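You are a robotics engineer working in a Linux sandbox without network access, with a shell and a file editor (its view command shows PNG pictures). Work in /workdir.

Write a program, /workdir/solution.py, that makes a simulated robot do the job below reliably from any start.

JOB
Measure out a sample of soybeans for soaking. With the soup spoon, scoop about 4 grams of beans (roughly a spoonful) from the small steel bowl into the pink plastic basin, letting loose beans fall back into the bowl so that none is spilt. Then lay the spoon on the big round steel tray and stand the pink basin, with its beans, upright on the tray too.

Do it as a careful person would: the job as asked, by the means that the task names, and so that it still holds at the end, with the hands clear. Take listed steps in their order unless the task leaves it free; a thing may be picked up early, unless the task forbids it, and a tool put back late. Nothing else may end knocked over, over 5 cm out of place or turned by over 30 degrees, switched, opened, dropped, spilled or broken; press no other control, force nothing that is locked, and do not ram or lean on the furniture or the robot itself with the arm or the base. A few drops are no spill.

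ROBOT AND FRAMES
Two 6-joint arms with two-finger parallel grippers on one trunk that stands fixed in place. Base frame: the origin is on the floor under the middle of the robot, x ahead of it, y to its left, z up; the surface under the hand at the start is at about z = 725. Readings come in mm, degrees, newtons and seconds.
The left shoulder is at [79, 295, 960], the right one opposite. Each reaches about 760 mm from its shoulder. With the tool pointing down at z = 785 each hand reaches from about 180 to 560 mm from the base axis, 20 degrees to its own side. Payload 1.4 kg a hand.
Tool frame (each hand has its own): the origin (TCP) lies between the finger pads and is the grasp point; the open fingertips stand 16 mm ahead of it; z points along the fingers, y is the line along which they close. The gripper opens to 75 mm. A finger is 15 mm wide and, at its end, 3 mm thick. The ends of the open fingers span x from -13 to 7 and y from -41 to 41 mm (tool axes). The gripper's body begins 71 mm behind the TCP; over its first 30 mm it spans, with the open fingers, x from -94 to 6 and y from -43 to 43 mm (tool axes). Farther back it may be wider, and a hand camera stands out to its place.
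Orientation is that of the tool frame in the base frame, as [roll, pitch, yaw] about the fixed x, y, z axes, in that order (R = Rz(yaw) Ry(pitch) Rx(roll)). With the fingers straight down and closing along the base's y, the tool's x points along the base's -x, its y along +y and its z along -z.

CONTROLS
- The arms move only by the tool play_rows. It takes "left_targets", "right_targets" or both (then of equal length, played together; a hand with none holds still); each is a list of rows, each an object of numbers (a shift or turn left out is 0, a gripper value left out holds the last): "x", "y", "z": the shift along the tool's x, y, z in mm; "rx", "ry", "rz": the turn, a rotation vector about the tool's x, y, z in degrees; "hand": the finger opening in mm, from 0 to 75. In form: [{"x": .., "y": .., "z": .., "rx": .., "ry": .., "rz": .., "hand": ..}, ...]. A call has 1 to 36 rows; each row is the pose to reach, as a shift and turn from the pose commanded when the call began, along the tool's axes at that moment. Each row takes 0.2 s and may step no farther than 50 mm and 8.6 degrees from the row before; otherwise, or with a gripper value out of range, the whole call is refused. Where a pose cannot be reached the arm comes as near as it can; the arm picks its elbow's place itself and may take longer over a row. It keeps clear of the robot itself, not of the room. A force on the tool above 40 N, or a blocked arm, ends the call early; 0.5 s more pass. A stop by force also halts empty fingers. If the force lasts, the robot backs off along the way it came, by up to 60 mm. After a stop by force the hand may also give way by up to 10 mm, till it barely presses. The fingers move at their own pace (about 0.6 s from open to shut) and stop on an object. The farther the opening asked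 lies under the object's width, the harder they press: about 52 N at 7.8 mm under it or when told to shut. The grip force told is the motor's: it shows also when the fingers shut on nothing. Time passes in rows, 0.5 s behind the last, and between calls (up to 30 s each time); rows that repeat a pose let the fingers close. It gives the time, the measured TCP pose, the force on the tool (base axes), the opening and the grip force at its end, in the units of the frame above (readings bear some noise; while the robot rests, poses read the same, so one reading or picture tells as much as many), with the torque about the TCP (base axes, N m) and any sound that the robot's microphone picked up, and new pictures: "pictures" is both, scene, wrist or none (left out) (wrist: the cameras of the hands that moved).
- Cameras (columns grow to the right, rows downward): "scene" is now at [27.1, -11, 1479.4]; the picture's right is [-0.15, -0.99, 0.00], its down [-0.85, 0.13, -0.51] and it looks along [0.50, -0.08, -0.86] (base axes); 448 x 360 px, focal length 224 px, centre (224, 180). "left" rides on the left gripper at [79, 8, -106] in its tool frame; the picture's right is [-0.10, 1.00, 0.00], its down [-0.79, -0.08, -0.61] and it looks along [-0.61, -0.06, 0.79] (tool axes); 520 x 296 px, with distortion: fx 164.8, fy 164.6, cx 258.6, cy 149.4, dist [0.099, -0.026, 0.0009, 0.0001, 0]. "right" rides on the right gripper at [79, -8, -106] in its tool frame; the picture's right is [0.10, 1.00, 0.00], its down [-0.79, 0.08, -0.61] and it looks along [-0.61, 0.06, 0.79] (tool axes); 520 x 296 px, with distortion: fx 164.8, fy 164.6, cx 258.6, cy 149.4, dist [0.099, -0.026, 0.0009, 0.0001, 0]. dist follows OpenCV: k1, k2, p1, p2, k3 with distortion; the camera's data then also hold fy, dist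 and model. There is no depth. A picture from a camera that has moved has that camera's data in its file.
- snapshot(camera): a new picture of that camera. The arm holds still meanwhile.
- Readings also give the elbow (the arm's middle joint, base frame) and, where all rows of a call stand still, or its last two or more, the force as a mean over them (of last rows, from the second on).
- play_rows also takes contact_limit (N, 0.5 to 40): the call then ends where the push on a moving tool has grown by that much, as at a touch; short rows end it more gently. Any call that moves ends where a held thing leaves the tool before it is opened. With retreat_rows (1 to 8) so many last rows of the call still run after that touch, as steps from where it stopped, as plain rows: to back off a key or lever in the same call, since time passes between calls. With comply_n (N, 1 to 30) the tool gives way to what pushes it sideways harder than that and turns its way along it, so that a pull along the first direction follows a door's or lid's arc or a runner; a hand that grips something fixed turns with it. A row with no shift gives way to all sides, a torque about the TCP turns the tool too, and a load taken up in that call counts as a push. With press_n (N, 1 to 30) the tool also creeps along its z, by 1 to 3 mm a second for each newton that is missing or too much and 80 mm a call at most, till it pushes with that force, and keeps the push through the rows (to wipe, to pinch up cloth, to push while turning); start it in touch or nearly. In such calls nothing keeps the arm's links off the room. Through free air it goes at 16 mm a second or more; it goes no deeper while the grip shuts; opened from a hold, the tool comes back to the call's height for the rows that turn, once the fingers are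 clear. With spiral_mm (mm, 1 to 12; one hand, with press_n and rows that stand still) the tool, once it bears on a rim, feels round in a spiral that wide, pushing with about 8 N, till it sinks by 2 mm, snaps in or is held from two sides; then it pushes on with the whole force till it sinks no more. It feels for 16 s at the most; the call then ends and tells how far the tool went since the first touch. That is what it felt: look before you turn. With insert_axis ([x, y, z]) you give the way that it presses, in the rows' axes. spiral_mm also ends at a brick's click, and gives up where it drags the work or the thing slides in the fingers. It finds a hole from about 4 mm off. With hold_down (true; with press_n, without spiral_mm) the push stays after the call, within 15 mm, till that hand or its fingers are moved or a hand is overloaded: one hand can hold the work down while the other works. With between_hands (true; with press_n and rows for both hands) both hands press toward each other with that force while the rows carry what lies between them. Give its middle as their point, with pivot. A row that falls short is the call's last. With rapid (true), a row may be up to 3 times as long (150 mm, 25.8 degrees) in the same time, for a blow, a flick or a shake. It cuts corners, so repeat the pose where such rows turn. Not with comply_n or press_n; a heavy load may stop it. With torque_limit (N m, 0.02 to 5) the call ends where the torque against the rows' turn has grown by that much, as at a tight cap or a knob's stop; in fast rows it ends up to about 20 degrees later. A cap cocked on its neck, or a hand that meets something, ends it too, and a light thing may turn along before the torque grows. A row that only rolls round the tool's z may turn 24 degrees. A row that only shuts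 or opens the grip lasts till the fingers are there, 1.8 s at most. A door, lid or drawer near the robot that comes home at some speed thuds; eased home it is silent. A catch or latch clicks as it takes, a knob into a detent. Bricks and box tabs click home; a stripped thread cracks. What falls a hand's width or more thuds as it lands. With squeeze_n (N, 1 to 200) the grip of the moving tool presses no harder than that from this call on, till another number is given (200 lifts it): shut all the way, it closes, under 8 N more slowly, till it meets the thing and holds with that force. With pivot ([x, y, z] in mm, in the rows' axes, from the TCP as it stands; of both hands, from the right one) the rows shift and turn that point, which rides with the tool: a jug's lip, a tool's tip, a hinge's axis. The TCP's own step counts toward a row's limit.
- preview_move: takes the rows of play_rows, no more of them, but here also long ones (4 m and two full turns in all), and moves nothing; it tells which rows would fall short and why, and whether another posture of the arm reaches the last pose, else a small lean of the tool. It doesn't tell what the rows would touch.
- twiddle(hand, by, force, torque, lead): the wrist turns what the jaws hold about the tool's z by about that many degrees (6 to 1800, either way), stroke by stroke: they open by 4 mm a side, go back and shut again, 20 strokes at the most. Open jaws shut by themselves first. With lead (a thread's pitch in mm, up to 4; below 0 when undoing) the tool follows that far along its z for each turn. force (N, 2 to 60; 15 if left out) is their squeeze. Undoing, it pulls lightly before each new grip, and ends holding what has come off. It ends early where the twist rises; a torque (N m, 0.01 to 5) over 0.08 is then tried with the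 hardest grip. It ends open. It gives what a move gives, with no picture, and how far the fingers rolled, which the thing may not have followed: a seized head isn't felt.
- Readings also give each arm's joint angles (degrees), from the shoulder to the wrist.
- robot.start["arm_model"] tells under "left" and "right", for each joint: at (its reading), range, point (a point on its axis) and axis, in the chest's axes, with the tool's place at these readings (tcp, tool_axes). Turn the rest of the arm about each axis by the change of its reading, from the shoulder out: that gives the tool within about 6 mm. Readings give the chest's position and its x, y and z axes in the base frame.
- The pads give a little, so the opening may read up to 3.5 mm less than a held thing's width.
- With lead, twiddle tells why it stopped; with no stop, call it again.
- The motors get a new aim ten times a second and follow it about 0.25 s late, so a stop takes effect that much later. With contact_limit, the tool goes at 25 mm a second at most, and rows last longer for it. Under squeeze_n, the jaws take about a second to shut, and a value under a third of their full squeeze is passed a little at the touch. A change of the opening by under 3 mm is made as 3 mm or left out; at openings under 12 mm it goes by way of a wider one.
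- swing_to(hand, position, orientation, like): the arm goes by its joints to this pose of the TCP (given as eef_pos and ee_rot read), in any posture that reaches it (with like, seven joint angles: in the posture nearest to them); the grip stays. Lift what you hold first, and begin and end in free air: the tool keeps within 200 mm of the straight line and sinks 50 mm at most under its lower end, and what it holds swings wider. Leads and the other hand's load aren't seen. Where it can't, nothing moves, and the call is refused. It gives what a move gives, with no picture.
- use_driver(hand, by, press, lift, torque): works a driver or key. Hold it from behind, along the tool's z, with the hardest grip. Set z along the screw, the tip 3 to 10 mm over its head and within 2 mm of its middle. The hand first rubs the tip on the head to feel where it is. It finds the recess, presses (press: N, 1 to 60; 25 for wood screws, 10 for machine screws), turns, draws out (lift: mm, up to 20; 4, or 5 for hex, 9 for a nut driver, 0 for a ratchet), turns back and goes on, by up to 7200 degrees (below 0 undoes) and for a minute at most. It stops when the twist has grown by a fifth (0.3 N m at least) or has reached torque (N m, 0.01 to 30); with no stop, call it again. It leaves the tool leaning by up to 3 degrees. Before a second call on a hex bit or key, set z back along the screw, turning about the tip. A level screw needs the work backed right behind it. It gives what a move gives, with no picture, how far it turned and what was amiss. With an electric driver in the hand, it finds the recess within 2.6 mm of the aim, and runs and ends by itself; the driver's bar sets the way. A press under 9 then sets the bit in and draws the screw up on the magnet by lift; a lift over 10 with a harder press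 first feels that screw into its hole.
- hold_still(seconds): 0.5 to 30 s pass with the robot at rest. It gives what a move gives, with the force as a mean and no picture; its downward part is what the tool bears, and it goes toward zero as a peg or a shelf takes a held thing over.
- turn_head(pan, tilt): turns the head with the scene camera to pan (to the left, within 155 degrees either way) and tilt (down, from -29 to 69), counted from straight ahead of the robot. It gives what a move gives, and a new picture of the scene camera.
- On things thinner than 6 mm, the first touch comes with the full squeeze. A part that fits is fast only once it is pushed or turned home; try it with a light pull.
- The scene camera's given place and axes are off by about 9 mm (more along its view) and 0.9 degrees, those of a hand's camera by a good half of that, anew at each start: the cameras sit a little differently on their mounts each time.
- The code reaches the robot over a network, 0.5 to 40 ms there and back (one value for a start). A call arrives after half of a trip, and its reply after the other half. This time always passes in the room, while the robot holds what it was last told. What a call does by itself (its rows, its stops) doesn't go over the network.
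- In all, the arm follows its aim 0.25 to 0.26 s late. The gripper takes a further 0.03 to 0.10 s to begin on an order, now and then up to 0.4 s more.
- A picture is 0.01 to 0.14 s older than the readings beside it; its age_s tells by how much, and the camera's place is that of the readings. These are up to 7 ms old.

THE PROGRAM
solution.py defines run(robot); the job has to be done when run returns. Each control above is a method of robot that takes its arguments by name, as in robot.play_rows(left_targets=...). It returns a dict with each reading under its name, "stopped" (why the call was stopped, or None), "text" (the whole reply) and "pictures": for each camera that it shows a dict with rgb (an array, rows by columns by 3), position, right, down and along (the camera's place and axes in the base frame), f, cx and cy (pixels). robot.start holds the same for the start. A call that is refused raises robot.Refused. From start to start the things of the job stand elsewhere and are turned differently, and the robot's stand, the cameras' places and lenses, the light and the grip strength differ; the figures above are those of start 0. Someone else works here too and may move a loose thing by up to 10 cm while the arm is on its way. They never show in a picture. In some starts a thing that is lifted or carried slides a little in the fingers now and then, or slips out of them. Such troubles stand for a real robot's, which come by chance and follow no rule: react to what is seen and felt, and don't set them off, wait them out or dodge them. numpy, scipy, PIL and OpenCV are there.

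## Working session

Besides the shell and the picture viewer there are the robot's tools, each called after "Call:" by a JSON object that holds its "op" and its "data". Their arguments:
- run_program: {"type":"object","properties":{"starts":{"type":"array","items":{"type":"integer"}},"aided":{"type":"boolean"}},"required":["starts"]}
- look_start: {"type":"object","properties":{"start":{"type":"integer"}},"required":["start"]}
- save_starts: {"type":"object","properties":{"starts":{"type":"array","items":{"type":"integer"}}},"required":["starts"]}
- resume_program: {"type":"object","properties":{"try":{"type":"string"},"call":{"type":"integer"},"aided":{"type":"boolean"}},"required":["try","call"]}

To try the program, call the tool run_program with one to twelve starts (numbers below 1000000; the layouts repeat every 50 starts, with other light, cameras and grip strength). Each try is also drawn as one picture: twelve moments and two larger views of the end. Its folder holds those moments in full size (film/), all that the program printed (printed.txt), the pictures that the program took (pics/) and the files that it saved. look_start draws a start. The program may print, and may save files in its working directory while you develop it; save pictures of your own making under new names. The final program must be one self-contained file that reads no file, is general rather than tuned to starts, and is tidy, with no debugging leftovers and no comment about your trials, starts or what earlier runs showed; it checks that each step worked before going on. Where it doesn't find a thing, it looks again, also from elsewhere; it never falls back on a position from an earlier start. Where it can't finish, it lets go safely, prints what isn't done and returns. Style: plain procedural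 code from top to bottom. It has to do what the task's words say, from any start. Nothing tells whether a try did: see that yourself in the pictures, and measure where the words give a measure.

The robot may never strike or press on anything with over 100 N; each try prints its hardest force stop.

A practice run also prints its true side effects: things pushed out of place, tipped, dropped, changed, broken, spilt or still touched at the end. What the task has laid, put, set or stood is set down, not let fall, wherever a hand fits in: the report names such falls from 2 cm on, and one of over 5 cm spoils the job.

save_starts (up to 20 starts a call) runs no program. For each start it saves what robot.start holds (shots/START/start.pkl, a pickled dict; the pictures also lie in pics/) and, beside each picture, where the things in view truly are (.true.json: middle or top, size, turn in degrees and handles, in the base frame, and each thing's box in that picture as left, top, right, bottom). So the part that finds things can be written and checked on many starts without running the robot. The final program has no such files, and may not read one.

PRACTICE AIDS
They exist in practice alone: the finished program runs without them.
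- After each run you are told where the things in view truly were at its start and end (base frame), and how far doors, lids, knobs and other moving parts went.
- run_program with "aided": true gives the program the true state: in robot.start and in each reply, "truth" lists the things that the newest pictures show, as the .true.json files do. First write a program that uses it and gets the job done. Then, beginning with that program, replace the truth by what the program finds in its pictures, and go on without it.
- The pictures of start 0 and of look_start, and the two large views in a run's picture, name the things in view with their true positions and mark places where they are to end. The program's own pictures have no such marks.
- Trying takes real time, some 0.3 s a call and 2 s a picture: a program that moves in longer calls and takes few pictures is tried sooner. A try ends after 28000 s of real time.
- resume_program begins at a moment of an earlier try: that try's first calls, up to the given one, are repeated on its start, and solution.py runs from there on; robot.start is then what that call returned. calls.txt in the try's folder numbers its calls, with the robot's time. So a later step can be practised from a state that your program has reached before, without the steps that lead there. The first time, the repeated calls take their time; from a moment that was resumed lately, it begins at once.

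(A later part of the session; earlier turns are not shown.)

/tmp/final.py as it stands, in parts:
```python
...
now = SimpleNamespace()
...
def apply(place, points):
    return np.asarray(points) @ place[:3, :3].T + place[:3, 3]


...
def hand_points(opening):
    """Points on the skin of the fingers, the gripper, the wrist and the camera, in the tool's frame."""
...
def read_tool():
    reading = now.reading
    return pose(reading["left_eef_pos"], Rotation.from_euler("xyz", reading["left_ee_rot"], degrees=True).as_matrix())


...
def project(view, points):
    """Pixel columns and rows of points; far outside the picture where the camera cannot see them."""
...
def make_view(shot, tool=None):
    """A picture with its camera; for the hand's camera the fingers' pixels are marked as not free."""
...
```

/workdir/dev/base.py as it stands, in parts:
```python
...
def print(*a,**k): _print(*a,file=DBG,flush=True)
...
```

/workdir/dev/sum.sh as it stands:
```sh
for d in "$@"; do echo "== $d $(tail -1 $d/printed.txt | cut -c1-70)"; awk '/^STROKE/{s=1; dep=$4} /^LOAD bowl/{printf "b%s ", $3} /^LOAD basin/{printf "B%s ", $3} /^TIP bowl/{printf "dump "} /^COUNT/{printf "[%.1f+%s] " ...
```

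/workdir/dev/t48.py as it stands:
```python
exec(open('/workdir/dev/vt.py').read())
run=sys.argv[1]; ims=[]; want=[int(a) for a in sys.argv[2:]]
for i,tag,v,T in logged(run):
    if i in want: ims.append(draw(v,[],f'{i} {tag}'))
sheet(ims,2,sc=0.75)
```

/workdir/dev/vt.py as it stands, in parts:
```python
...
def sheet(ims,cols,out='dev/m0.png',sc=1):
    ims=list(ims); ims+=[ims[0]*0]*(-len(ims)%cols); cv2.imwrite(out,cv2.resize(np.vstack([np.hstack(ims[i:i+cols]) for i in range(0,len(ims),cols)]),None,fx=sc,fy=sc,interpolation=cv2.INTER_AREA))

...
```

Call:
{"op": "run_program", "data": {"starts": [500,501,502,503,504,506,507,508,509,510,511,513], "aided": true}}

```text
start 500: the program ran to its end; ended at 315 s after 158 calls; force stops 0; side effects: none; picture: runs/038_start500/film.png
truly, at the start (base frame, mm): soup spoon middle [236.0, 261.0, 731.0], turned 82.0 degrees; steel bowl middle [420.0, 50.0, 755.0], turned 90.0 degrees; plastic basin middle [557.0, 205.0, 751.0], turned 6.0 degrees; round tray middle [360.0, -178.0, 735.0], turned 90.0 degrees
truly, at the end (base frame, mm): soup spoon middle [317.0, -196.0, 735.0], turned -30.0 degrees; steel bowl middle [420.0, 50.0, 755.0], turned 90.0 degrees; plastic basin middle [434.0, -202.0, 755.0], turned -32.0 degrees; round tray middle [360.0, -178.0, 735.0], turned 90.0 degrees; tea cup middle [401.0, -619.0, 781.0], turned 90.0 degrees; tea cup middle [408.0, -695.0, 781.0], turned 90.0 degrees; tea tray middle [515.0, -550.0, 742.0], turned 87.0 degrees; tea cup middle [472.0, -698.0, 781.0], turned 90.0 degrees; teapot lid middle [568.0, -666.0, 888.0], turned -120.0 degrees; teapot middle [569.0, -663.0, 818.0], turned -120.0 degrees
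Done: the basin holds about 3.8 g and stands on the tray with the spoon.

start 501: the program ran to its end; ended at 274 s after 153 calls; force stops 0; side effects: none; picture: runs/038_start501/film.png
truly, at the start (base frame, mm): soup spoon middle [280.0, 233.0, 731.0], turned 42.0 degrees; steel bowl middle [465.0, 87.0, 755.0], turned -178.0 degrees; plastic basin middle [481.0, 276.0, 751.0], turned -53.0 degrees; round tray middle [360.0, -178.0, 735.0], turned 90.0 degrees
truly, at the end (base frame, mm): soup spoon middle [390.0, -140.0, 735.0], turned 98.0 degrees; steel bowl middle [465.0, 87.0, 755.0], turned -178.0 degrees; plastic basin middle [342.0, -229.0, 755.0], turned -111.0 degrees; round tray middle [360.0, -178.0, 735.0], turned 90.0 degrees; tea cup middle [401.0, -619.0, 781.0], turned 90.0 degrees; tea cup middle [408.0, -695.0, 781.0], turned 90.0 degrees; tea tray middle [515.0, -550.0, 742.0], turned 87.0 degrees; tea cup middle [472.0, -698.0, 781.0], turned 90.0 degrees; teapot lid middle [568.0, -666.0, 888.0], turned -120.0 degrees; teapot middle [569.0, -663.0, 818.0], turned -120.0 degrees
Done: the basin holds about 3.8 g and stands on the tray with the spoon.

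start 502: the program ran to its end; ended at 273 s after 151 calls; force stops 0; side effects: none; picture: runs/038_start502/film.png
truly, at the start (base frame, mm): soup spoon middle [325.0, 180.0, 731.0], turned 107.0 degrees; steel bowl middle [470.0, 100.0, 755.0], turned 90.0 degrees; plastic basin middle [443.0, 355.0, 751.0], turned 41.0 degrees; round tray middle [410.0, -128.0, 735.0], turned 90.0 degrees
truly, at the end (base frame, mm): soup spoon middle [448.0, -102.0, 735.0], turned 106.0 degrees; steel bowl middle [470.0, 100.0, 755.0], turned 90.0 degrees; plastic basin middle [367.0, -206.0, 755.0], turned -28.0 degrees; round tray middle [410.0, -128.0, 735.0], turned 90.0 degrees; tea cup middle [452.0, -569.0, 781.0], turned 90.0 degrees; tea cup middle [458.0, -645.0, 781.0], turned 90.0 degrees; tea cup middle [523.0, -648.0, 781.0], turned 90.0 degrees; tea tray middle [565.0, -500.0, 742.0], turned 87.0 degrees; teapot lid middle [618.0, -616.0, 888.0], turned -120.0 degrees
Done: the basin holds about 3.8 g and stands on the tray with the spoon.

start 503: the program ran to its end; ended at 516 s after 401 calls; force stops 0; side effects: none; picture: runs/038_start503/film.png
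truly, at the start (base frame, mm): soup spoon middle [304.0, 124.0, 731.0], turned -172.0 degrees; steel bowl middle [500.0, 57.0, 755.0], turned -179.0 degrees; plastic basin middle [578.0, 238.0, 751.0], turned 6.0 degrees; round tray middle [410.0, -228.0, 735.0], turned 90.0 degrees
truly, at the end (base frame, mm): soup spoon middle [460.0, 303.0, 731.0], turned 150.0 degrees; steel bowl middle [500.0, 57.0, 755.0], turned -179.0 degrees; plastic basin middle [578.0, 238.0, 751.0], turned 6.0 degrees; round tray middle [410.0, -228.0, 735.0], turned 90.0 degrees; tea cup middle [452.0, -669.0, 781.0], turned 90.0 degrees; tea tray middle [565.0, -600.0, 742.0], turned 87.0 degrees
Not done: measuring out the beans, laying the spoon on the tray, standing the basin on the tray, checking the tray (the spoon cannot be taken for scooping).

start 504: the program ran to its end; ended at 293 s after 149 calls; force stops 0; side effects: none; picture: runs/038_start504/film.png
truly, at the start (base frame, mm): soup spoon middle [352.0, 330.0, 731.0], turned -117.0 degrees; steel bowl middle [420.0, 100.0, 755.0], turned 90.0 degrees; plastic basin middle [529.0, 253.0, 751.0], turned -99.0 degrees; round tray middle [360.0, -128.0, 735.0], turned 90.0 degrees
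truly, at the end (base frame, mm): soup spoon middle [410.0, -125.0, 735.0], turned 100.0 degrees; steel bowl middle [420.0, 100.0, 755.0], turned 90.0 degrees; plastic basin middle [355.0, -213.0, 755.0], turned -156.0 degrees; round tray middle [360.0, -128.0, 735.0], turned 90.0 degrees; tea cup middle [401.0, -569.0, 781.0], turned 90.0 degrees; tea cup middle [408.0, -645.0, 781.0], turned 90.0 degrees; tea cup middle [472.0, -648.0, 781.0], turned 90.0 degrees; tea tray middle [515.0, -500.0, 742.0], turned 87.0 degrees; teapot lid middle [568.0, -616.0, 888.0], turned -120.0 degrees; teapot middle [569.0, -613.0, 818.0], turned -120.0 degrees
Done: the basin holds about 3.8 g and stands on the tray with the spoon.

start 506: the program ran to its end; ended at 263 s after 140 calls; force stops 0; side effects: none; picture: runs/038_start506/film.png
truly, at the start (base frame, mm): soup spoon middle [392.0, 126.0, 731.0], turned -85.0 degrees; steel bowl middle [520.0, 0.0, 755.0], turned 90.0 degrees; plastic basin middle [557.0, 275.0, 751.0], turned 164.0 degrees; round tray middle [460.0, -228.0, 735.0], turned 90.0 degrees
truly, at the end (base frame, mm): soup spoon middle [494.0, -172.0, 735.0], turned 101.0 degrees; steel bowl middle [520.0, 0.0, 755.0], turned 90.0 degrees; plastic basin middle [405.0, -257.0, 755.0], turned 114.0 degrees; round tray middle [459.0, -226.0, 735.0], turned 90.0 degrees; tea cup middle [501.0, -669.0, 781.0], turned 90.0 degrees
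Done: the basin holds about 3.8 g and stands on the tray with the spoon.

start 507: the program ran to its end; ended at 180 s after 110 calls; force stops 0; side effects: none; picture: runs/038_start507/film.png
truly, at the start (base frame, mm): soup spoon middle [357.0, 237.0, 731.0], turned -142.0 degrees; steel bowl middle [520.0, 100.0, 755.0], turned 90.0 degrees; plastic basin middle [669.0, 233.0, 751.0], turned 4.0 degrees; round tray middle [460.0, -128.0, 735.0], turned 90.0 degrees
truly, at the end (base frame, mm): soup spoon middle [492.0, -101.0, 735.0], turned 106.0 degrees; steel bowl middle [520.0, 100.0, 755.0], turned 90.0 degrees; plastic basin middle [438.0, -200.0, 755.0], turned -32.0 degrees; round tray middle [460.0, -128.0, 735.0], turned 90.0 degrees; tea cup middle [501.0, -569.0, 781.0], turned 90.0 degrees; tea cup middle [508.0, -645.0, 781.0], turned 90.0 degrees
Done: the basin holds about 4.3 g and stands on the tray with the spoon.

start 508: the program ran to its end; ended at 240 s after 125 calls; force stops 0; side effects: none; picture: runs/038_start508/film.png
truly, at the start (base frame, mm): soup spoon middle [234.0, 197.0, 731.0], turned 7.0 degrees; steel bowl middle [508.0, 70.0, 755.0], turned -82.0 degrees; plastic basin middle [562.0, 275.0, 751.0], turned 27.0 degrees; round tray middle [360.0, -178.0, 735.0], turned 90.0 degrees
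truly, at the end (base frame, mm): soup spoon middle [401.0, -164.0, 735.0], turned 92.0 degrees; steel bowl middle [508.0, 70.0, 755.0], turned -82.0 degrees; plastic basin middle [326.0, -250.0, 755.0], turned -30.0 degrees; round tray middle [360.0, -178.0, 735.0], turned 90.0 degrees; tea cup middle [401.0, -619.0, 781.0], turned 90.0 degrees; tea cup middle [408.0, -695.0, 781.0], turned 90.0 degrees; tea tray middle [515.0, -550.0, 742.0], turned 87.0 degrees; tea cup middle [472.0, -698.0, 781.0], turned 90.0 degrees; teapot lid middle [568.0, -666.0, 888.0], turned -120.0 degrees; teapot middle [569.0, -663.0, 818.0], turned -120.0 degrees
Done: the basin holds about 4.3 g and stands on the tray with the spoon.

start 509: the program ran to its end; ended at 453 s after 254 calls; force stops 0; side effects: none; picture: runs/038_start509/film.png
truly, at the start (base frame, mm): soup spoon middle [339.0, 129.0, 731.0], turned -10.0 degrees; steel bowl middle [494.0, 45.0, 755.0], turned -18.0 degrees; plastic basin middle [674.0, 188.0, 751.0], turned 156.0 degrees; round tray middle [460.0, -228.0, 735.0], turned 90.0 degrees
truly, at the end (base frame, mm): soup spoon middle [372.0, -200.0, 734.0], turned 158.0 degrees; steel bowl middle [541.0, 111.0, 755.0], turned -33.0 degrees; plastic basin middle [466.0, -200.0, 755.0], turned 128.0 degrees; round tray middle [459.0, -227.0, 735.0], turned 90.0 degrees; tea cup middle [501.0, -669.0, 781.0], turned 90.0 degrees
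Not done, the amount is off: the basin holds about 0.0 g and stands on the tray with the spoon.

start 510: the program ran to its end; ended at 271 s after 139 calls; force stops 0; side effects: none; picture: runs/038_start510/film.png
truly, at the start (base frame, mm): soup spoon middle [448.0, 219.0, 731.0], turned 55.0 degrees; steel bowl middle [520.0, 0.0, 755.0], turned 90.0 degrees; plastic basin middle [629.0, 197.0, 751.0], turned -137.0 degrees; round tray middle [460.0, -228.0, 735.0], turned 90.0 degrees
truly, at the end (base frame, mm): soup spoon middle [490.0, -189.0, 735.0], turned 101.0 degrees; steel bowl middle [520.0, 0.0, 755.0], turned 90.0 degrees; plastic basin middle [392.0, -261.0, 755.0], turned 178.0 degrees; round tray middle [460.0, -227.0, 735.0], turned 90.0 degrees; tea cup middle [501.0, -669.0, 781.0], turned 90.0 degrees
Done: the basin holds about 4.3 g and stands on the tray with the spoon.

start 511: the program ran to its end; ended at 319 s after 167 calls; force stops 0; side effects: none; picture: runs/038_start511/film.png
truly, at the start (base frame, mm): soup spoon middle [364.0, 95.0, 731.0], turned -65.0 degrees; steel bowl middle [520.0, 79.0, 755.0], turned -85.0 degrees; plastic basin middle [604.0, 297.0, 751.0], turned 12.0 degrees; round tray middle [460.0, -178.0, 735.0], turned 90.0 degrees
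truly, at the end (base frame, mm): soup spoon middle [518.0, -140.0, 735.0], turned 104.0 degrees; steel bowl middle [520.0, 79.0, 755.0], turned -85.0 degrees; plastic basin middle [405.0, -228.0, 755.0], turned -35.0 degrees; round tray middle [460.0, -178.0, 735.0], turned 90.0 degrees; tea cup middle [502.0, -619.0, 781.0], turned 90.0 degrees; tea cup middle [508.0, -695.0, 781.0], turned 90.0 degrees
Done: the basin holds about 4.3 g and stands on the tray with the spoon.

start 513: the program ran to its end; ended at 228 s after 119 calls; force stops 0; side effects: none; picture: runs/038_start513/film.png
truly, at the start (base frame, mm): soup spoon middle [256.0, 231.0, 731.0], turned 105.0 degrees; steel bowl middle [470.0, 50.0, 755.0], turned 90.0 degrees; plastic basin middle [554.0, 230.0, 751.0], turned 57.0 degrees; round tray middle [410.0, -178.0, 735.0], turned 90.0 degrees
truly, at the end (base frame, mm): soup spoon middle [449.0, -159.0, 735.0], turned 98.0 degrees; steel bowl middle [470.0, 50.0, 755.0], turned 90.0 degrees; plastic basin middle [396.0, -251.0, 755.0], turned 17.0 degrees; round tray middle [410.0, -178.0, 735.0], turned 90.0 degrees; tea cup middle [452.0, -619.0, 781.0], turned 90.0 degrees; tea cup middle [458.0, -695.0, 781.0], turned 90.0 degrees; tea tray middle [565.0, -550.0, 742.0], turned 87.0 degrees; tea cup middle [523.0, -698.0, 781.0], turned 90.0 degrees
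Done: the basin holds about 3.8 g and stands on the tray with the spoon.
```

```bash
cd /workdir; sh dev/sum.sh runs/038_*; head -150 runs/038_start503/dbg.txt | grep -v "want\|round" | cut -c1-130 | head -75
```

```text
== runs/038_start500 Done: the basin holds about 3.8 g and stands on the tray with the spoo
g relay g [0.0+0.0] [0.0+0.0] |0| b1.3 B1.1 [2.0+0.0] |2| b0.0 |5| b0.0 |8| b1.3 B1.0 [3.0+0.0] |10| b3.1 B2.6 [6.0+0.0] |11| b4.3 dump b0.0 |8| b1.3 B0.9 [7.0+0.0] FINAL 7.0 p p re=7.0 
== runs/038_start501 Done: the basin holds about 3.8 g and stands on the tray with the spoo
g g relay g [0.0+0.0] |0| b5.4 B4.5 [5.0+0.0] |-2| b1.1 B0.9 [6.0+0.0] |-1| b3.8 dump b1.3 |-3| b1.3 |-2| b1.1 |-0| b2.4 B2.0 [7.0+0.9] FINAL 7.0 p p re=7.0 
== runs/038_start502 Done: the basin holds about 3.8 g and stands on the tray with the spoo
g g relay g [0.0+0.0] [0.0+0.0] |0| b3.9 B4.0 [4.0+0.0] |-0| b0.0 |3| b0.0 |6| b0.9 B0.8 [5.0+0.0] |8| b2.6 B1.6 [7.0+0.0] FINAL 7.0 p p re=7.0 
== runs/038_start503 Not done: measuring out the beans, laying the spoon on the tray, stand
g <the spoon is not seen in the fingers> relay g g <stopped in row 5 (left hand): the held thing left the tool; > g <stopped in row 4 (left hand): the held thing left the tool; > g <the spoon has swung in the fingers> relay g g g <the spoon is not seen in the fingers> relay g g <the spoon is not seen in the fingers> relay g <the spoon is not seen in the fingers> relay g g g <the spoon is not seen in the fingers> relay g g g g g g g g g g g g g 
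== runs/038_start504 Done: the basin holds about 3.8 g and stands on the tray with the spoo
g relay g [0.0+0.0] |0| b0.0 |3| b0.0 |6| b1.3 B1.1 [1.0+0.0] |8| b2.0 B1.8 [3.0+0.0] |10| b0.8 B0.7 [4.0+0.0] |12| b3.1 B2.7 [7.0+0.1] FINAL 7.0 p p re=7.0 
== runs/038_start506 Done: the basin holds about 3.8 g and stands on the tray with the spoo
g relay g [0.0+0.0] |0| b2.2 B2.1 [2.0+0.0] |1| b0.0 |4| b3.2 B3.2 [5.0+0.0] |5| b4.8 dump b1.1 |2| b3.8 B3.9 [8.0+1.0] FINAL 8.0 p p re=7.0 
== runs/038_start507 Done: the basin holds about 4.3 g and stands on the tray with the spoo
g relay g [0.0+0.0] |0| b5.1 B4.4 [4.0+1.3] |-2| b5.1 B4.2 [7.0+1.3] FINAL 7.0 p p re=8.0 
== runs/038_start508 Done: the basin holds about 4.3 g and stands on the tray with the spoo
g relay g [0.0+0.0] |0| b7.2 B5.1 [6.0+0.0] |-4| b0.0 |-2| b1.4 B1.0 [6.0+0.0] |-2| b1.4 B1.0 [7.0+0.0] FINAL 7.0 p p re=8.0 
== runs/038_start509 Not done, the amount is off: the basin holds about 0.0 g and stands on
g <the spoon has swung in the fingers> relay g <the spoon has swung in the fingers> <stopped in row 6 (left hand): the held thing left the tool; > g [0.0+0.0] |0| b0.0 |3| b0.0 |6| b0.0 |9| b0.0 |12| b0.0 |15| b0.0 |15| b0.0 |15| b0.0 |15| b0.0 |15| b0.0 |15| b0.0 |15| b0.0 |15| b0.0 |15| b0.0 |15| b0.0 |15| b0.0 |15| b0.0 |15| b0.0 |15| b0.0 |15| b0.0 FINAL 0.0 p p re=0.0 
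== runs/038_start510 Done: the basin holds about 4.3 g and stands on the tray with the spoo
g relay g [0.0+0.0] |0| b6.8 B6.0 [5.0+0.0] |-3| b1.3 B1.1 [6.0+0.0] |-2| b4.6 dump b0.0 |-5| b4.3 dump b0.0 |-8| b1.1 B1.0 [7.0+0.0] FINAL 7.0 p p re=8.0 
== runs/038_start511 Done: the basin holds about 4.3 g and stands on the tray with the spoo
g g g relay g [0.0+0.0] |0| b4.5 B3.8 [4.0+0.0] |-1| b1.4 B1.2 [5.0+0.0] |1| b0.0 |3| b0.0 |6| b1.3 B0.8 [6.0+0.0] |7| b2.0 B1.6 [8.0+0.0] FINAL 8.0 p p re=8.0 
== runs/038_start513 Done: the basin holds about 3.8 g and stands on the tray with the spoo
g relay g [0.0+0.0] |0| b6.0 B4.5 [5.0+0.0] |-2| b1.2 B0.8 [6.0+0.0] |-1| b1.2 B0.9 [7.0+0.0] FINAL 7.0 p p re=7.0 
[1] swing_to  t=1.5 p=[372.9, 240.2, 932.8] F=[0.4, -0.7, 0.8] w=74.9
[2] swing_to  t=2.9 p=[252.6, 480.9, 958.0] F=[3.6, 2.6, 1.5] w=74.9
[3] play_rows survey t=3.6 p=[249.9, 479.7, 959.9] F=[3.9, 3.5, 0.9] w=74.9
[4] snapshot survey t=None p=None F=None w=None
[5] play_rows survey t=4.8 p=[251.5, 480.2, 960.8] F=[-4.7, -4.1, -2.1] w=74.9
[6] snapshot survey t=None p=None F=None w=None
   spoon [297.2 131.8 725.   96.3] 0.58
[7] play_rows hover t=11.7 p=[259.6, 107.3, 864.9] F=[3.6, -3.6, 0.3] w=34.3
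[8] snapshot hover t=None p=None F=None w=None
   spoon [302.1 116.8 725.9  99.5] 0.53
[9] play_rows hover t=13.7 p=[263.1, 94.4, 862.9] F=[-0.6, 2.7, -1.3] w=34.3
[10] snapshot hover t=None p=None F=None w=None
   spoon [301.8 116.8 722.7  99.7] 0.53
GRIP [-25.    0.   18.9] 0.0 29.183126801983786
[11] play_rows near t=17.9 p=[306.1, 92.8, 823.8] F=[-4.6, 5.3, 1.3] w=34.3
[12] play_rows near t=19.1 p=[304.2, 93.3, 768.5] F=[-2.6, 2.6, 3.3] w=34.3
[13] snapshot near t=None p=None F=None w=None
   confirm [305.5 134.7 720.9 100.3] 0.67 0.86
[14] play_rows grasp t=21.0 p=[307.8, 112.4, 763.0] F=[2.3, -3.8, -2.9] w=34.3
[15] play_rows grasp t=22.4 p=[310.6, 109.0, 749.7] F=[-2.9, 3.0, 2.8] w=34.3
[16] play_rows grasp t=23.3 p=[311.2, 109.0, 742.6] F=[-3.3, 4.3, 2.0] w=34.3
[17] play_rows grasp t=24.3 p=[311.0, 109.4, 741.2] F=[-2.1, 2.3, 4.7] w=34.3
[18] play_rows grasp t=25.8 p=[310.5, 109.5, 741.0] F=[-2.1, 1.9, 3.1] w=11.0
[19] play_rows grasp t=27.4 p=[311.1, 108.7, 826.9] F=[-0.3, -0.3, -2.5] w=11.0
[20] snapshot lifted t=None p=None F=None w=None
   grip [ 1.3 -2.4  0.1] [-0.  -4.3 -1.1] 0.17 0.87
   grip [18.2 -2.4  0.2] [ 0.  -6.6  1. ] 0.25 0.67
   grip [10.9 -2.8 -0.7] [-0.   5.   1.7] 0.19 0.93
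   grip [17.3 -2.8 -1.2] [-0.   4.4  0.9] 0.21 0.93
   grip [24.8 -2.6  0.7] [ 0.  14.9 -0.7] 0.22 0.94
   grip [11.9 -2.2  1. ] [-0.  -5.3 -0.8] 0.17 0.81
   grip [-19.   -6.4  -3.3] [ 0.   2.8 -1.9] 0.27 0.08
RECOVER the spoon is not seen in the fingers
[21] play_rows recover t=28.7 p=[311.2, 109.9, 856.6] F=[0.9, -0.5, -2.6] w=11.0
[22] play_rows lay t=29.8 p=[299.0, 99.1, 819.7] F=[-2.0, 3.5, 0.5] w=11.0
[23] play_rows lay t=31.6 p=[298.6, 97.1, 759.8] F=[-0.6, 0.4, 1.6] w=11.0
[24] play_rows lay t=33.0 p=[297.5, 97.6, 746.2] F=[-2.1, 3.4, 2.4] w=11.0
[25] play_rows lay t=33.9 p=[297.2, 99.9, 744.5] F=[-3.0, 5.3, 3.8] w=11.0
[26] play_rows lay t=35.2 p=[298.3, 99.3, 742.5] F=[-2.1, 2.6, 2.0] w=30.0
[27] play_rows lay t=36.6 p=[295.8, 100.1, 820.3] F=[-2.0, 3.1, -1.1] w=30.0
SPOT [290. 125. 725.] 105.00000000000001
[28] play_rows hover t=39.8 p=[251.1, 103.1, 859.8] F=[-0.1, 1.2, 0.0] w=34.1
[29] snapshot hover t=None p=None F=None w=None
   spoon [297.8 111.2 723.5 104.1] 0.52
[30] play_rows hover t=41.9 p=[259.2, 89.7, 861.6] F=[-1.1, 3.1, 0.1] w=34.1
[31] snapshot hover t=None p=None F=None w=None
   spoon [297.9 112.4 723.2 103.8] 0.56
GRIP [-25.    0.   18.9] 0.0 27.40551590612947
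[32] play_rows near t=46.3 p=[302.5, 87.9, 825.7] F=[0.4, -0.3, -0.3] w=34.1
[33] play_rows near t=47.5 p=[301.4, 90.7, 767.2] F=[-0.5, -0.5, 1.6] w=34.1
[34] snapshot near t=None p=None F=None w=None
   confirm [301.5 130.3 720.2 103.9] 0.69 0.85
[35] play_rows grasp t=49.5 p=[304.8, 107.9, 761.3] F=[1.2, -2.7, -1.9] w=34.1
[36] play_rows grasp t=50.8 p=[308.5, 103.8, 750.7] F=[-0.4, 1.2, 2.2] w=34.1
[37] play_rows grasp t=51.8 p=[308.3, 104.1, 748.8] F=[-4.9, 4.5, 5.8] w=34.1
[38] play_rows grasp t=53.1 p=[308.0, 104.2, 748.6] F=[-2.2, 2.1, 4.0] w=0.0
[39] play_rows grasp t=54.9 p=[310.1, 102.5, 746.7] F=[-2.6, 3.4, 2.8] w=34.1
[40] play_rows grasp t=56.4 p=[308.6, 105.4, 831.8] F=[2.6, -2.6, -2.8] w=34.1
[41] play_rows hover t=59.6 p=[262.9, 105.6, 861.0] F=[-0.1, -0.4, 2.6] w=34.1
[42] snapshot hover t=None p=None F=None w=None
   spoon [312.2 116.3 722.  109.4] 0.57
[43] play_rows hover t=61.6 p=[273.2, 93.4, 862.5] F=[-1.7, 3.1, -0.4] w=34.1
[44] snapshot hover t=None p=None F=None w=None
   spoon [312.3 117.4 723.7 109.3] 0.57
GRIP [-25.    0.   18.9] 0.0 27.780418971553043
[45] play_rows near t=65.7 p=[320.5, 94.5, 824.2] F=[-4.5, 4.9, 1.1] w=34.1
[46] play_rows near t=66.9 p=[318.1, 93.7, 768.9] F=[-3.0, 4.0, 2.1] w=34.1
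[47] snapshot near t=None p=None F=None w=None
   confirm [313.6 132.5 723.8 110.5] 0.67 0.86
[48] play_rows grasp t=68.8 p=[320.3, 111.4, 761.6] F=[2.4, -3.6, -1.8] w=34.1
[49] play_rows grasp t=70.2 p=[324.0, 106.3, 749.8] F=[0.2, 0.3, 1.1] w=34.1
[50] play_rows grasp t=71.1 p=[323.4, 108.6, 742.3] F=[-5.6, 4.1, 2.9] w=34.1
[51] play_rows grasp t=72.1 p=[322.5, 107.0, 741.8] F=[-4.0, 4.1, 4.0] w=34.1
[52] play_rows grasp t=73.4 p=[322.3, 106.9, 741.9] F=[-2.9, 2.2, 3.7] w=11.0
[53] play_rows grasp t=74.7 p=[322.7, 107.7, 809.7] F=[-1.1, 0.4, -2.0] w=0.0 STOP stopped in row 5 (left hand): the held thing le
```

```bash
cd /workdir && cat > dev/t50.py <<'E'
import pickle,sys,numpy as np
from scipy.spatial.transform import Rotation as R
L=pickle.load(open(sys.argv[1]+'/log.pkl','rb')); last=None
for i,(tag,_,r) in enumerate(L):
    if not int(sys.argv[2])<=i<=int(sys.argv[3]): continue
    for t in r.get('truth',[]):
        if t['name']=='soup spoon' and (t['centre'],t['yaw'],t['tilt'])!=last: last=(t['centre'],t['yaw'],t['tilt']); print(i,tag,last,t['foot_top_z'],r.get('left_eef_pos'),r.get('left_grip_width'),r.get('left_gripper_force'))
E
python3 dev/t50.py runs/038_start503 0 60; python3 -W ignore dev/t48.py runs/038_start503 8 10 13 20 34 47
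```

```text
0 start ([304.0, 124.0, 731.0], -172.0, 0) [725.0, 738.0] [372.8, 240.2, 932.8] 74.9 0.0
16 grasp ([305.0, 124.0, 731.0], -172.0, 0) [725.0, 738.0] [311.2, 109.0, 742.6] 34.3 0.1
18 grasp ([315.0, 127.0, 732.0], -173.0, 0) [725.0, 738.0] [310.5, 109.5, 741.0] 11.0 54.1
19 grasp ([315.0, 127.0, 816.0], -173.0, 0) [810.0, 823.0] [311.1, 108.7, 826.9] 11.0 54.1
21 recover ([315.0, 127.0, 846.0], -172.0, 0) [839.0, 853.0] [311.2, 109.9, 856.6] 11.0 54.2
22 lay ([302.0, 118.0, 810.0], -168.0, 3) [800.0, 819.0] [299.0, 99.1, 819.7] 11.0 54.0
23 lay ([302.0, 116.0, 750.0], -168.0, 2) [741.0, 760.0] [298.6, 97.1, 759.8] 11.0 54.4
24 lay ([301.0, 117.0, 737.0], -168.0, 3) [727.0, 746.0] [297.5, 97.6, 746.2] 11.0 54.1
25 lay ([300.0, 118.0, 735.0], -168.0, 3) [725.0, 746.0] [297.2, 99.9, 744.5] 11.0 54.1
26 lay ([300.0, 118.0, 731.0], -168.0, 0) [725.0, 738.0] [298.3, 99.3, 742.5] 30.0 0.1
37 grasp ([300.0, 119.0, 731.0], -168.0, 0) [725.0, 738.0] [308.3, 104.1, 748.8] 34.1 0.2
38 grasp ([314.0, 123.0, 731.0], -163.0, 0) [725.0, 738.0] [308.0, 104.2, 748.6] 0.0 41.7
39 grasp ([314.0, 123.0, 731.0], -162.0, 0) [725.0, 738.0] [310.1, 102.5, 746.7] 34.1 0.0
52 grasp ([323.0, 127.0, 731.0], -162.0, 0) [725.0, 738.0] [322.3, 106.9, 741.9] 11.0 54.2
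53 grasp ([324.0, 129.0, 731.0], -160.0, 0) [725.0, 738.0] [322.7, 107.7, 809.7] 0.0 41.8
```

View /workdir/dev/m0.png

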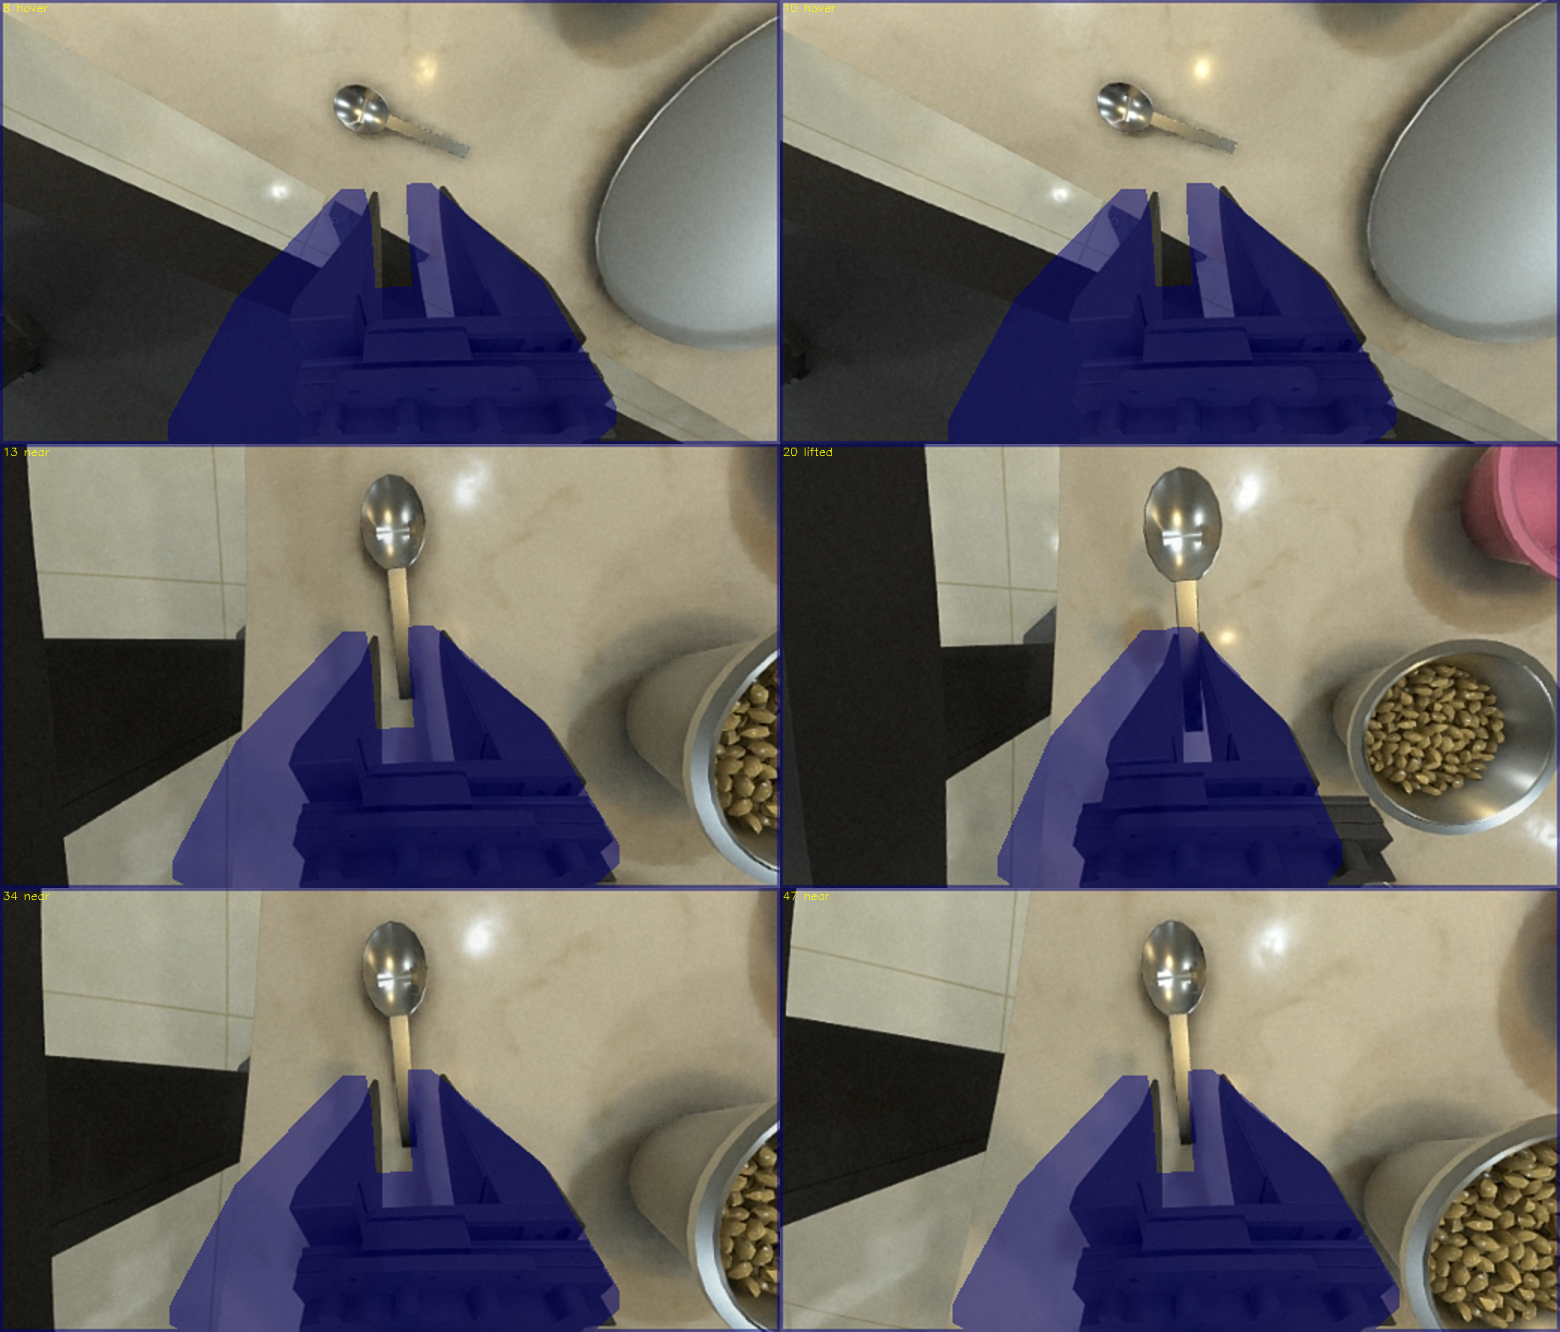

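```bash
cd /workdir && awk '/^STROKE/{exit} {print}' runs/038_start509/dbg.txt | grep -v "want\|round" | cut -c1-130 | tail -n +7| grep -v "play_rows \(grasp\|lay\)"; python3 dev/t50.py runs/038_start509 0 75
```

```text
   spoon [311.9 132.7 725.  -99.2] 0.69
[7] play_rows hover t=8.5 p=[321.8, 207.9, 843.6] F=[-1.2, 1.5, 1.4] w=33.8
[8] snapshot hover t=None p=None F=None w=None
   spoon [ 335.1  123.7  720.2 -101.3] 0.75
GRIP [-25.    0.   18.9] 0.0 94.38072879788115
[9] play_rows near t=10.6 p=[340.6, 147.9, 824.1] F=[-4.4, 1.0, 1.5] w=33.8
[10] play_rows near t=11.8 p=[337.7, 148.7, 765.9] F=[0.3, -0.6, 2.6] w=33.8
[11] snapshot near t=None p=None F=None w=None
   confirm [ 340.7  125.6  716.3 -101.5] 0.75 0.99
[18] snapshot lifted t=None p=None F=None w=None
   grip [-0.5  4.5 -1.2] [-0.   6.6 -0.4] 0.77 0.84
[19] play_rows lifted t=27.1 p=[548.5, 232.4, 844.3] F=[-0.5, 0.0, 2.3] w=10.9
[20] play_rows lifted t=27.8 p=[547.9, 232.8, 842.4] F=[3.0, -0.3, -0.4] w=10.9
[21] snapshot at basin t=None p=None F=None w=None
   grip [ 8.3 -1.4 -1.4] [ 0.  22.3  0.8] 0.75 0.90
RECOVER the spoon has swung in the fingers
[22] play_rows recover t=28.8 p=[547.1, 233.9, 871.2] F=[0.0, -0.2, -2.7] w=10.9
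SPOT [515. 250. 725.] -90.00000000000001
[30] play_rows hover t=45.0 p=[514.5, 325.7, 845.8] F=[-8.4, -4.4, -0.4] w=34.1
[31] snapshot hover t=None p=None F=None w=None
   spoon [513.8 250.7 720.1 -88.5] 0.73
GRIP [-25.    0.   18.9] 0.0 82.93407663207935
[32] play_rows near t=47.0 p=[512.8, 275.0, 822.0] F=[9.8, 2.2, -1.7] w=34.1
[33] play_rows near t=48.1 p=[511.4, 275.6, 767.8] F=[-4.7, -1.2, 2.5] w=34.1
[34] snapshot near t=None p=None F=None w=None
   confirm [518.  251.1 714.7 -88. ] 0.76 1.00
[41] snapshot lifted t=None p=None F=None w=None
   grip [-23.3  -1.6   0.2] [ 0.   1.2 -1.7] 0.13 0.64
   grip [3.3 4.3 1. ] [ -0.  -13.7   1.3] 0.19 0.69
   grip [-18.3   1.2  -2.4] [ 0.  23.8 -0.8] 0.58 0.54
   grip [-11.6   1.4  -3. ] [ 0.  14.4 -0. ] 0.64 0.59
   grip [-5.3  1.8 -2.3] [ 0.   4.2 -0.1] 0.60 0.65
   grip [-5.7  2.1 -3.1] [-0.  -9.7 -0.4] 0.59 0.67
   grip [-6.2  2.  -4.8] [ -0.  -23.7  -0.4] 0.57 0.66
RECOVER the spoon has swung in the fingers
[42] play_rows recover t=57.1 p=[517.2, 276.8, 854.0] F=[-1.9, -1.4, -2.1] w=8.8
   TEXT ['stopped in row 6 (left hand): the held thing left the tool; the commanded pose is now the measured one']
RECOVER stopped in row 6 (left hand): the held thing left the tool; the commanded pose is now the measured one
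[45] play_rows recover t=61.8 p=[511.3, 286.2, 766.4] F=[0.3, 1.0, 0.3] w=34.1
[46] play_rows recover t=63.3 p=[511.0, 286.3, 853.0] F=[1.2, 0.9, -1.9] w=34.1
[47] play_rows survey t=65.9 p=[251.0, 478.8, 960.4] F=[4.7, 2.7, 0.8] w=34.1
[48] snapshot survey t=None p=None F=None w=None
[49] play_rows survey t=67.0 p=[252.0, 478.8, 959.7] F=[3.0, 3.0, 2.6] w=34.1
[50] snapshot survey t=None p=None F=None w=None
   spoon [489.7 284.2 725.  -92.1] 0.67
[51] play_rows hover t=69.7 p=[493.6, 360.8, 847.6] F=[0.9, 0.9, 1.2] w=34.1
[52] snapshot hover t=None p=None F=None w=None
   spoon [520.9 278.9 721.9 -95.5] 0.78
GRIP [-25.    0.   18.9] 0.0 96.03728876068578
[53] play_rows near t=71.7 p=[525.1, 303.5, 823.8] F=[2.3, 0.5, 1.2] w=34.1
[54] play_rows near t=72.8 p=[522.2, 304.5, 768.0] F=[-6.3, -2.8, 3.1] w=34.1
[55] snapshot near t=None p=None F=None w=None
   confirm [526.2 279.7 713.8 -95.3] 0.78 1.00
[62] snapshot lifted t=None p=None F=None w=None
   grip [ 0.4  3.1 -3.1] [-0.   7.8  1.7] 0.76 0.84
[63] play_rows lifted t=88.4 p=[591.5, 212.0, 912.6] F=[7.6, -2.8, -1.0] w=10.7
[64] play_rows lifted t=89.5 p=[575.5, 217.5, 823.2] F=[-7.4, 3.1, 0.8] w=10.7
[65] play_rows lifted t=90.2 p=[579.4, 217.9, 825.4] F=[-1.0, -0.6, -1.4] w=10.7
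[66] snapshot at basin t=None p=None F=None w=None
   grip [ 0.1 -1.1 -2.2] [ 0.  -0.7  0.2] 0.73 0.84
   beans 0.0 0
COUNT 0 0.0
WAY basin [[20, 60, -10], [30, 80, -20], [40, 85, -20], [50, 95, -20], [60, 105, -20], [70, 115, -20], [80, 130, -10], [90, 135, 0
0 start ([339.0, 129.0, 731.0], -10.0, 0) [725.0, 738.0] [358.1, 162.4, 933.6] 74.9 0.1
16 grasp ([340.0, 128.0, 731.0], -9.0, 0) [725.0, 738.0] [343.2, 149.8, 741.3] 10.9 59.8
17 grasp ([344.0, 128.0, 815.0], -10.0, 2) [806.0, 824.0] [346.9, 149.3, 825.8] 10.9 59.8
19 lifted ([559.0, 249.0, 816.0], 143.0, 37) [769.0, 863.0] [548.5, 232.4, 844.3] 10.9 60.3
20 lifted ([559.0, 249.0, 814.0], 143.0, 37) [766.0, 861.0] [547.9, 232.8, 842.4] 10.9 59.7
22 recover ([558.0, 250.0, 842.0], 143.0, 37) [795.0, 889.0] [547.1, 233.9, 871.2] 10.9 60.0
23 lay ([534.0, 263.0, 873.0], 2.0, 26) [836.0, 910.0] [529.9, 289.6, 897.3] 10.9 60.0
24 lay ([515.0, 259.0, 797.0], 2.0, 26) [762.0, 832.0] [514.3, 285.2, 824.5] 10.9 60.4
25 lay ([515.0, 251.0, 753.0], 2.0, 22) [722.0, 785.0] [513.9, 278.0, 778.0] 10.9 59.8
26 lay ([516.0, 252.0, 747.0], 2.0, 16) [722.0, 772.0] [515.2, 281.4, 767.5] 10.9 59.8
27 lay ([516.0, 252.0, 747.0], 3.0, 16) [722.0, 772.0] [514.2, 279.7, 768.2] 10.9 59.6
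28 lay ([515.0, 256.0, 731.0], 4.0, 0) [725.0, 738.0] [512.7, 284.5, 761.5] 29.9 0.1
39 grasp ([518.0, 256.0, 731.0], 4.0, 0) [725.0, 738.0] [516.7, 275.5, 742.4] 10.9 60.0
40 grasp ([519.0, 271.0, 779.0], 9.0, 48) [724.0, 834.0] [516.5, 274.9, 822.9] 9.1 59.9
42 recover ([520.0, 271.0, 811.0], 9.0, 48) [756.0, 866.0] [517.2, 276.8, 854.0] 8.8 59.9
43 lay ([517.0, 279.0, 781.0], 7.0, 45) [728.0, 835.0] [514.8, 287.4, 824.3] 8.8 60.0
44 lay ([524.0, 283.0, 729.0], 177.0, 174) [715.0, 743.0] [511.2, 286.1, 766.5] 0.0 45.8
60 grasp ([525.0, 283.0, 729.0], 177.0, 174) [715.0, 743.0] [527.1, 304.7, 743.7] 10.7 59.9
61 grasp ([527.0, 285.0, 806.0], 177.0, 175) [792.0, 819.0] [528.4, 304.5, 821.9] 10.7 59.8
63 lifted ([604.0, 227.0, 900.0], -40.0, 168) [888.0, 913.0] [591.5, 212.0, 912.6] 10.7 60.5
64 lifted ([586.0, 233.0, 809.0], -40.0, 174) [795.0, 822.0] [575.5, 217.5, 823.2] 10.7 60.0
65 lifted ([589.0, 231.0, 811.0], -40.0, 174) [797.0, 824.0] [579.4, 217.9, 825.4] 10.7 60.0
67 at basin ([463.0, 11.0, 804.0], -54.0, 177) [795.0, 813.0] [451.8, 1.1, 819.9] 10.7 59.9
69 scoop ([444.0, 9.0, 824.0], -52.0, 140) [775.0, 873.0] [442.5, 8.4, 851.1] 10.7 60.3
70 scoop ([456.0, 21.0, 799.0], -52.0, 171) [782.0, 816.0] [446.4, 11.8, 818.2] 10.7 60.0
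71 scoop ([453.0, 22.0, 827.0], -34.0, 146) [786.0, 868.0] [445.1, 20.4, 846.6] 10.7 59.5
72 scoop ([460.0, 25.0, 827.0], -54.0, 173) [812.0, 842.0] [448.7, 15.7, 844.4] 10.7 59.6
74 at bowl ([459.0, 27.0, 814.0], -55.0, 176) [804.0, 824.0] [445.9, 16.3, 828.2] 10.7 59.9
```

```bash
cd /workdir && cat > dev/f1.py <<'E'
exec(open('/workdir/dev/vt.py').read())
ims=[]
for run in ['038_start503','038_start509','038_start500','037_start431']:
    L=pickle.load(open(f'runs/{run}/log.pkl','rb'))
    for i in (0,8):
        r=L[i][2]; now.reading=r if i==0 else L[i-1][2]
        v=make_view(r['pictures']['left'],read_tool()); o=now.reading['left_grip_width']
        im=cv2.resize((v.rgb[...,::-1]**0.6*255).astype(np.uint8),None,fx=3,fy=3,interpolation=cv2.INTER_CUBIC)
        P=hand_points(round(o)); P=P[(P[:,0]<10)&(P[:,2]>-60)]
        for p,(u,w) in zip(P,project(v,apply(v.tool,P))): cv2.circle(im,(int(3*u+1.5),int(3*w+1.5)),2,(0,255,0) if p[0]>5 else (0,0,255),-1)
        ims.append(im[330:760,400:1180])
        if i==0: print(np.linalg.inv(v.tool)@np.r_[v.position,1], v.focal, v.middle, v.bend, (v.tool[:3,:3].T@v.axes).round(3).tolist())
sheet(ims,2,sc=0.9)
E
python3 -W ignore dev/f1.py
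```

```text
[  79.4    7.4 -105.5    1. ] [164.8 164.6] [258.6 149.4] [ 0.1 -0.   0.   0.   0. ] [[-0.098, -0.787, -0.609], [0.995, -0.076, -0.062], [0.002, -0.612, 0.791]]
[  79.2    7.5 -105.5    1. ] [164.8 164.6] [258.6 149.4] [ 0.1 -0.   0.   0.   0. ] [[-0.099, -0.787, -0.609], [0.995, -0.078, -0.061], [0.001, -0.612, 0.791]]
[  79.1    8.6 -105.7    1. ] [164.8 164.6] [258.6 149.4] [ 0.1 -0.   0.   0.   0. ] [[-0.097, -0.786, -0.61], [0.995, -0.076, -0.059], [0.0, -0.613, 0.79]]
[  79.7    8.4 -105.4    1. ] [164.8 164.6] [258.6 149.4] [ 0.1 -0.   0.   0.   0. ] [[-0.097, -0.788, -0.608], [0.995, -0.076, -0.061], [0.002, -0.611, 0.792]]
```

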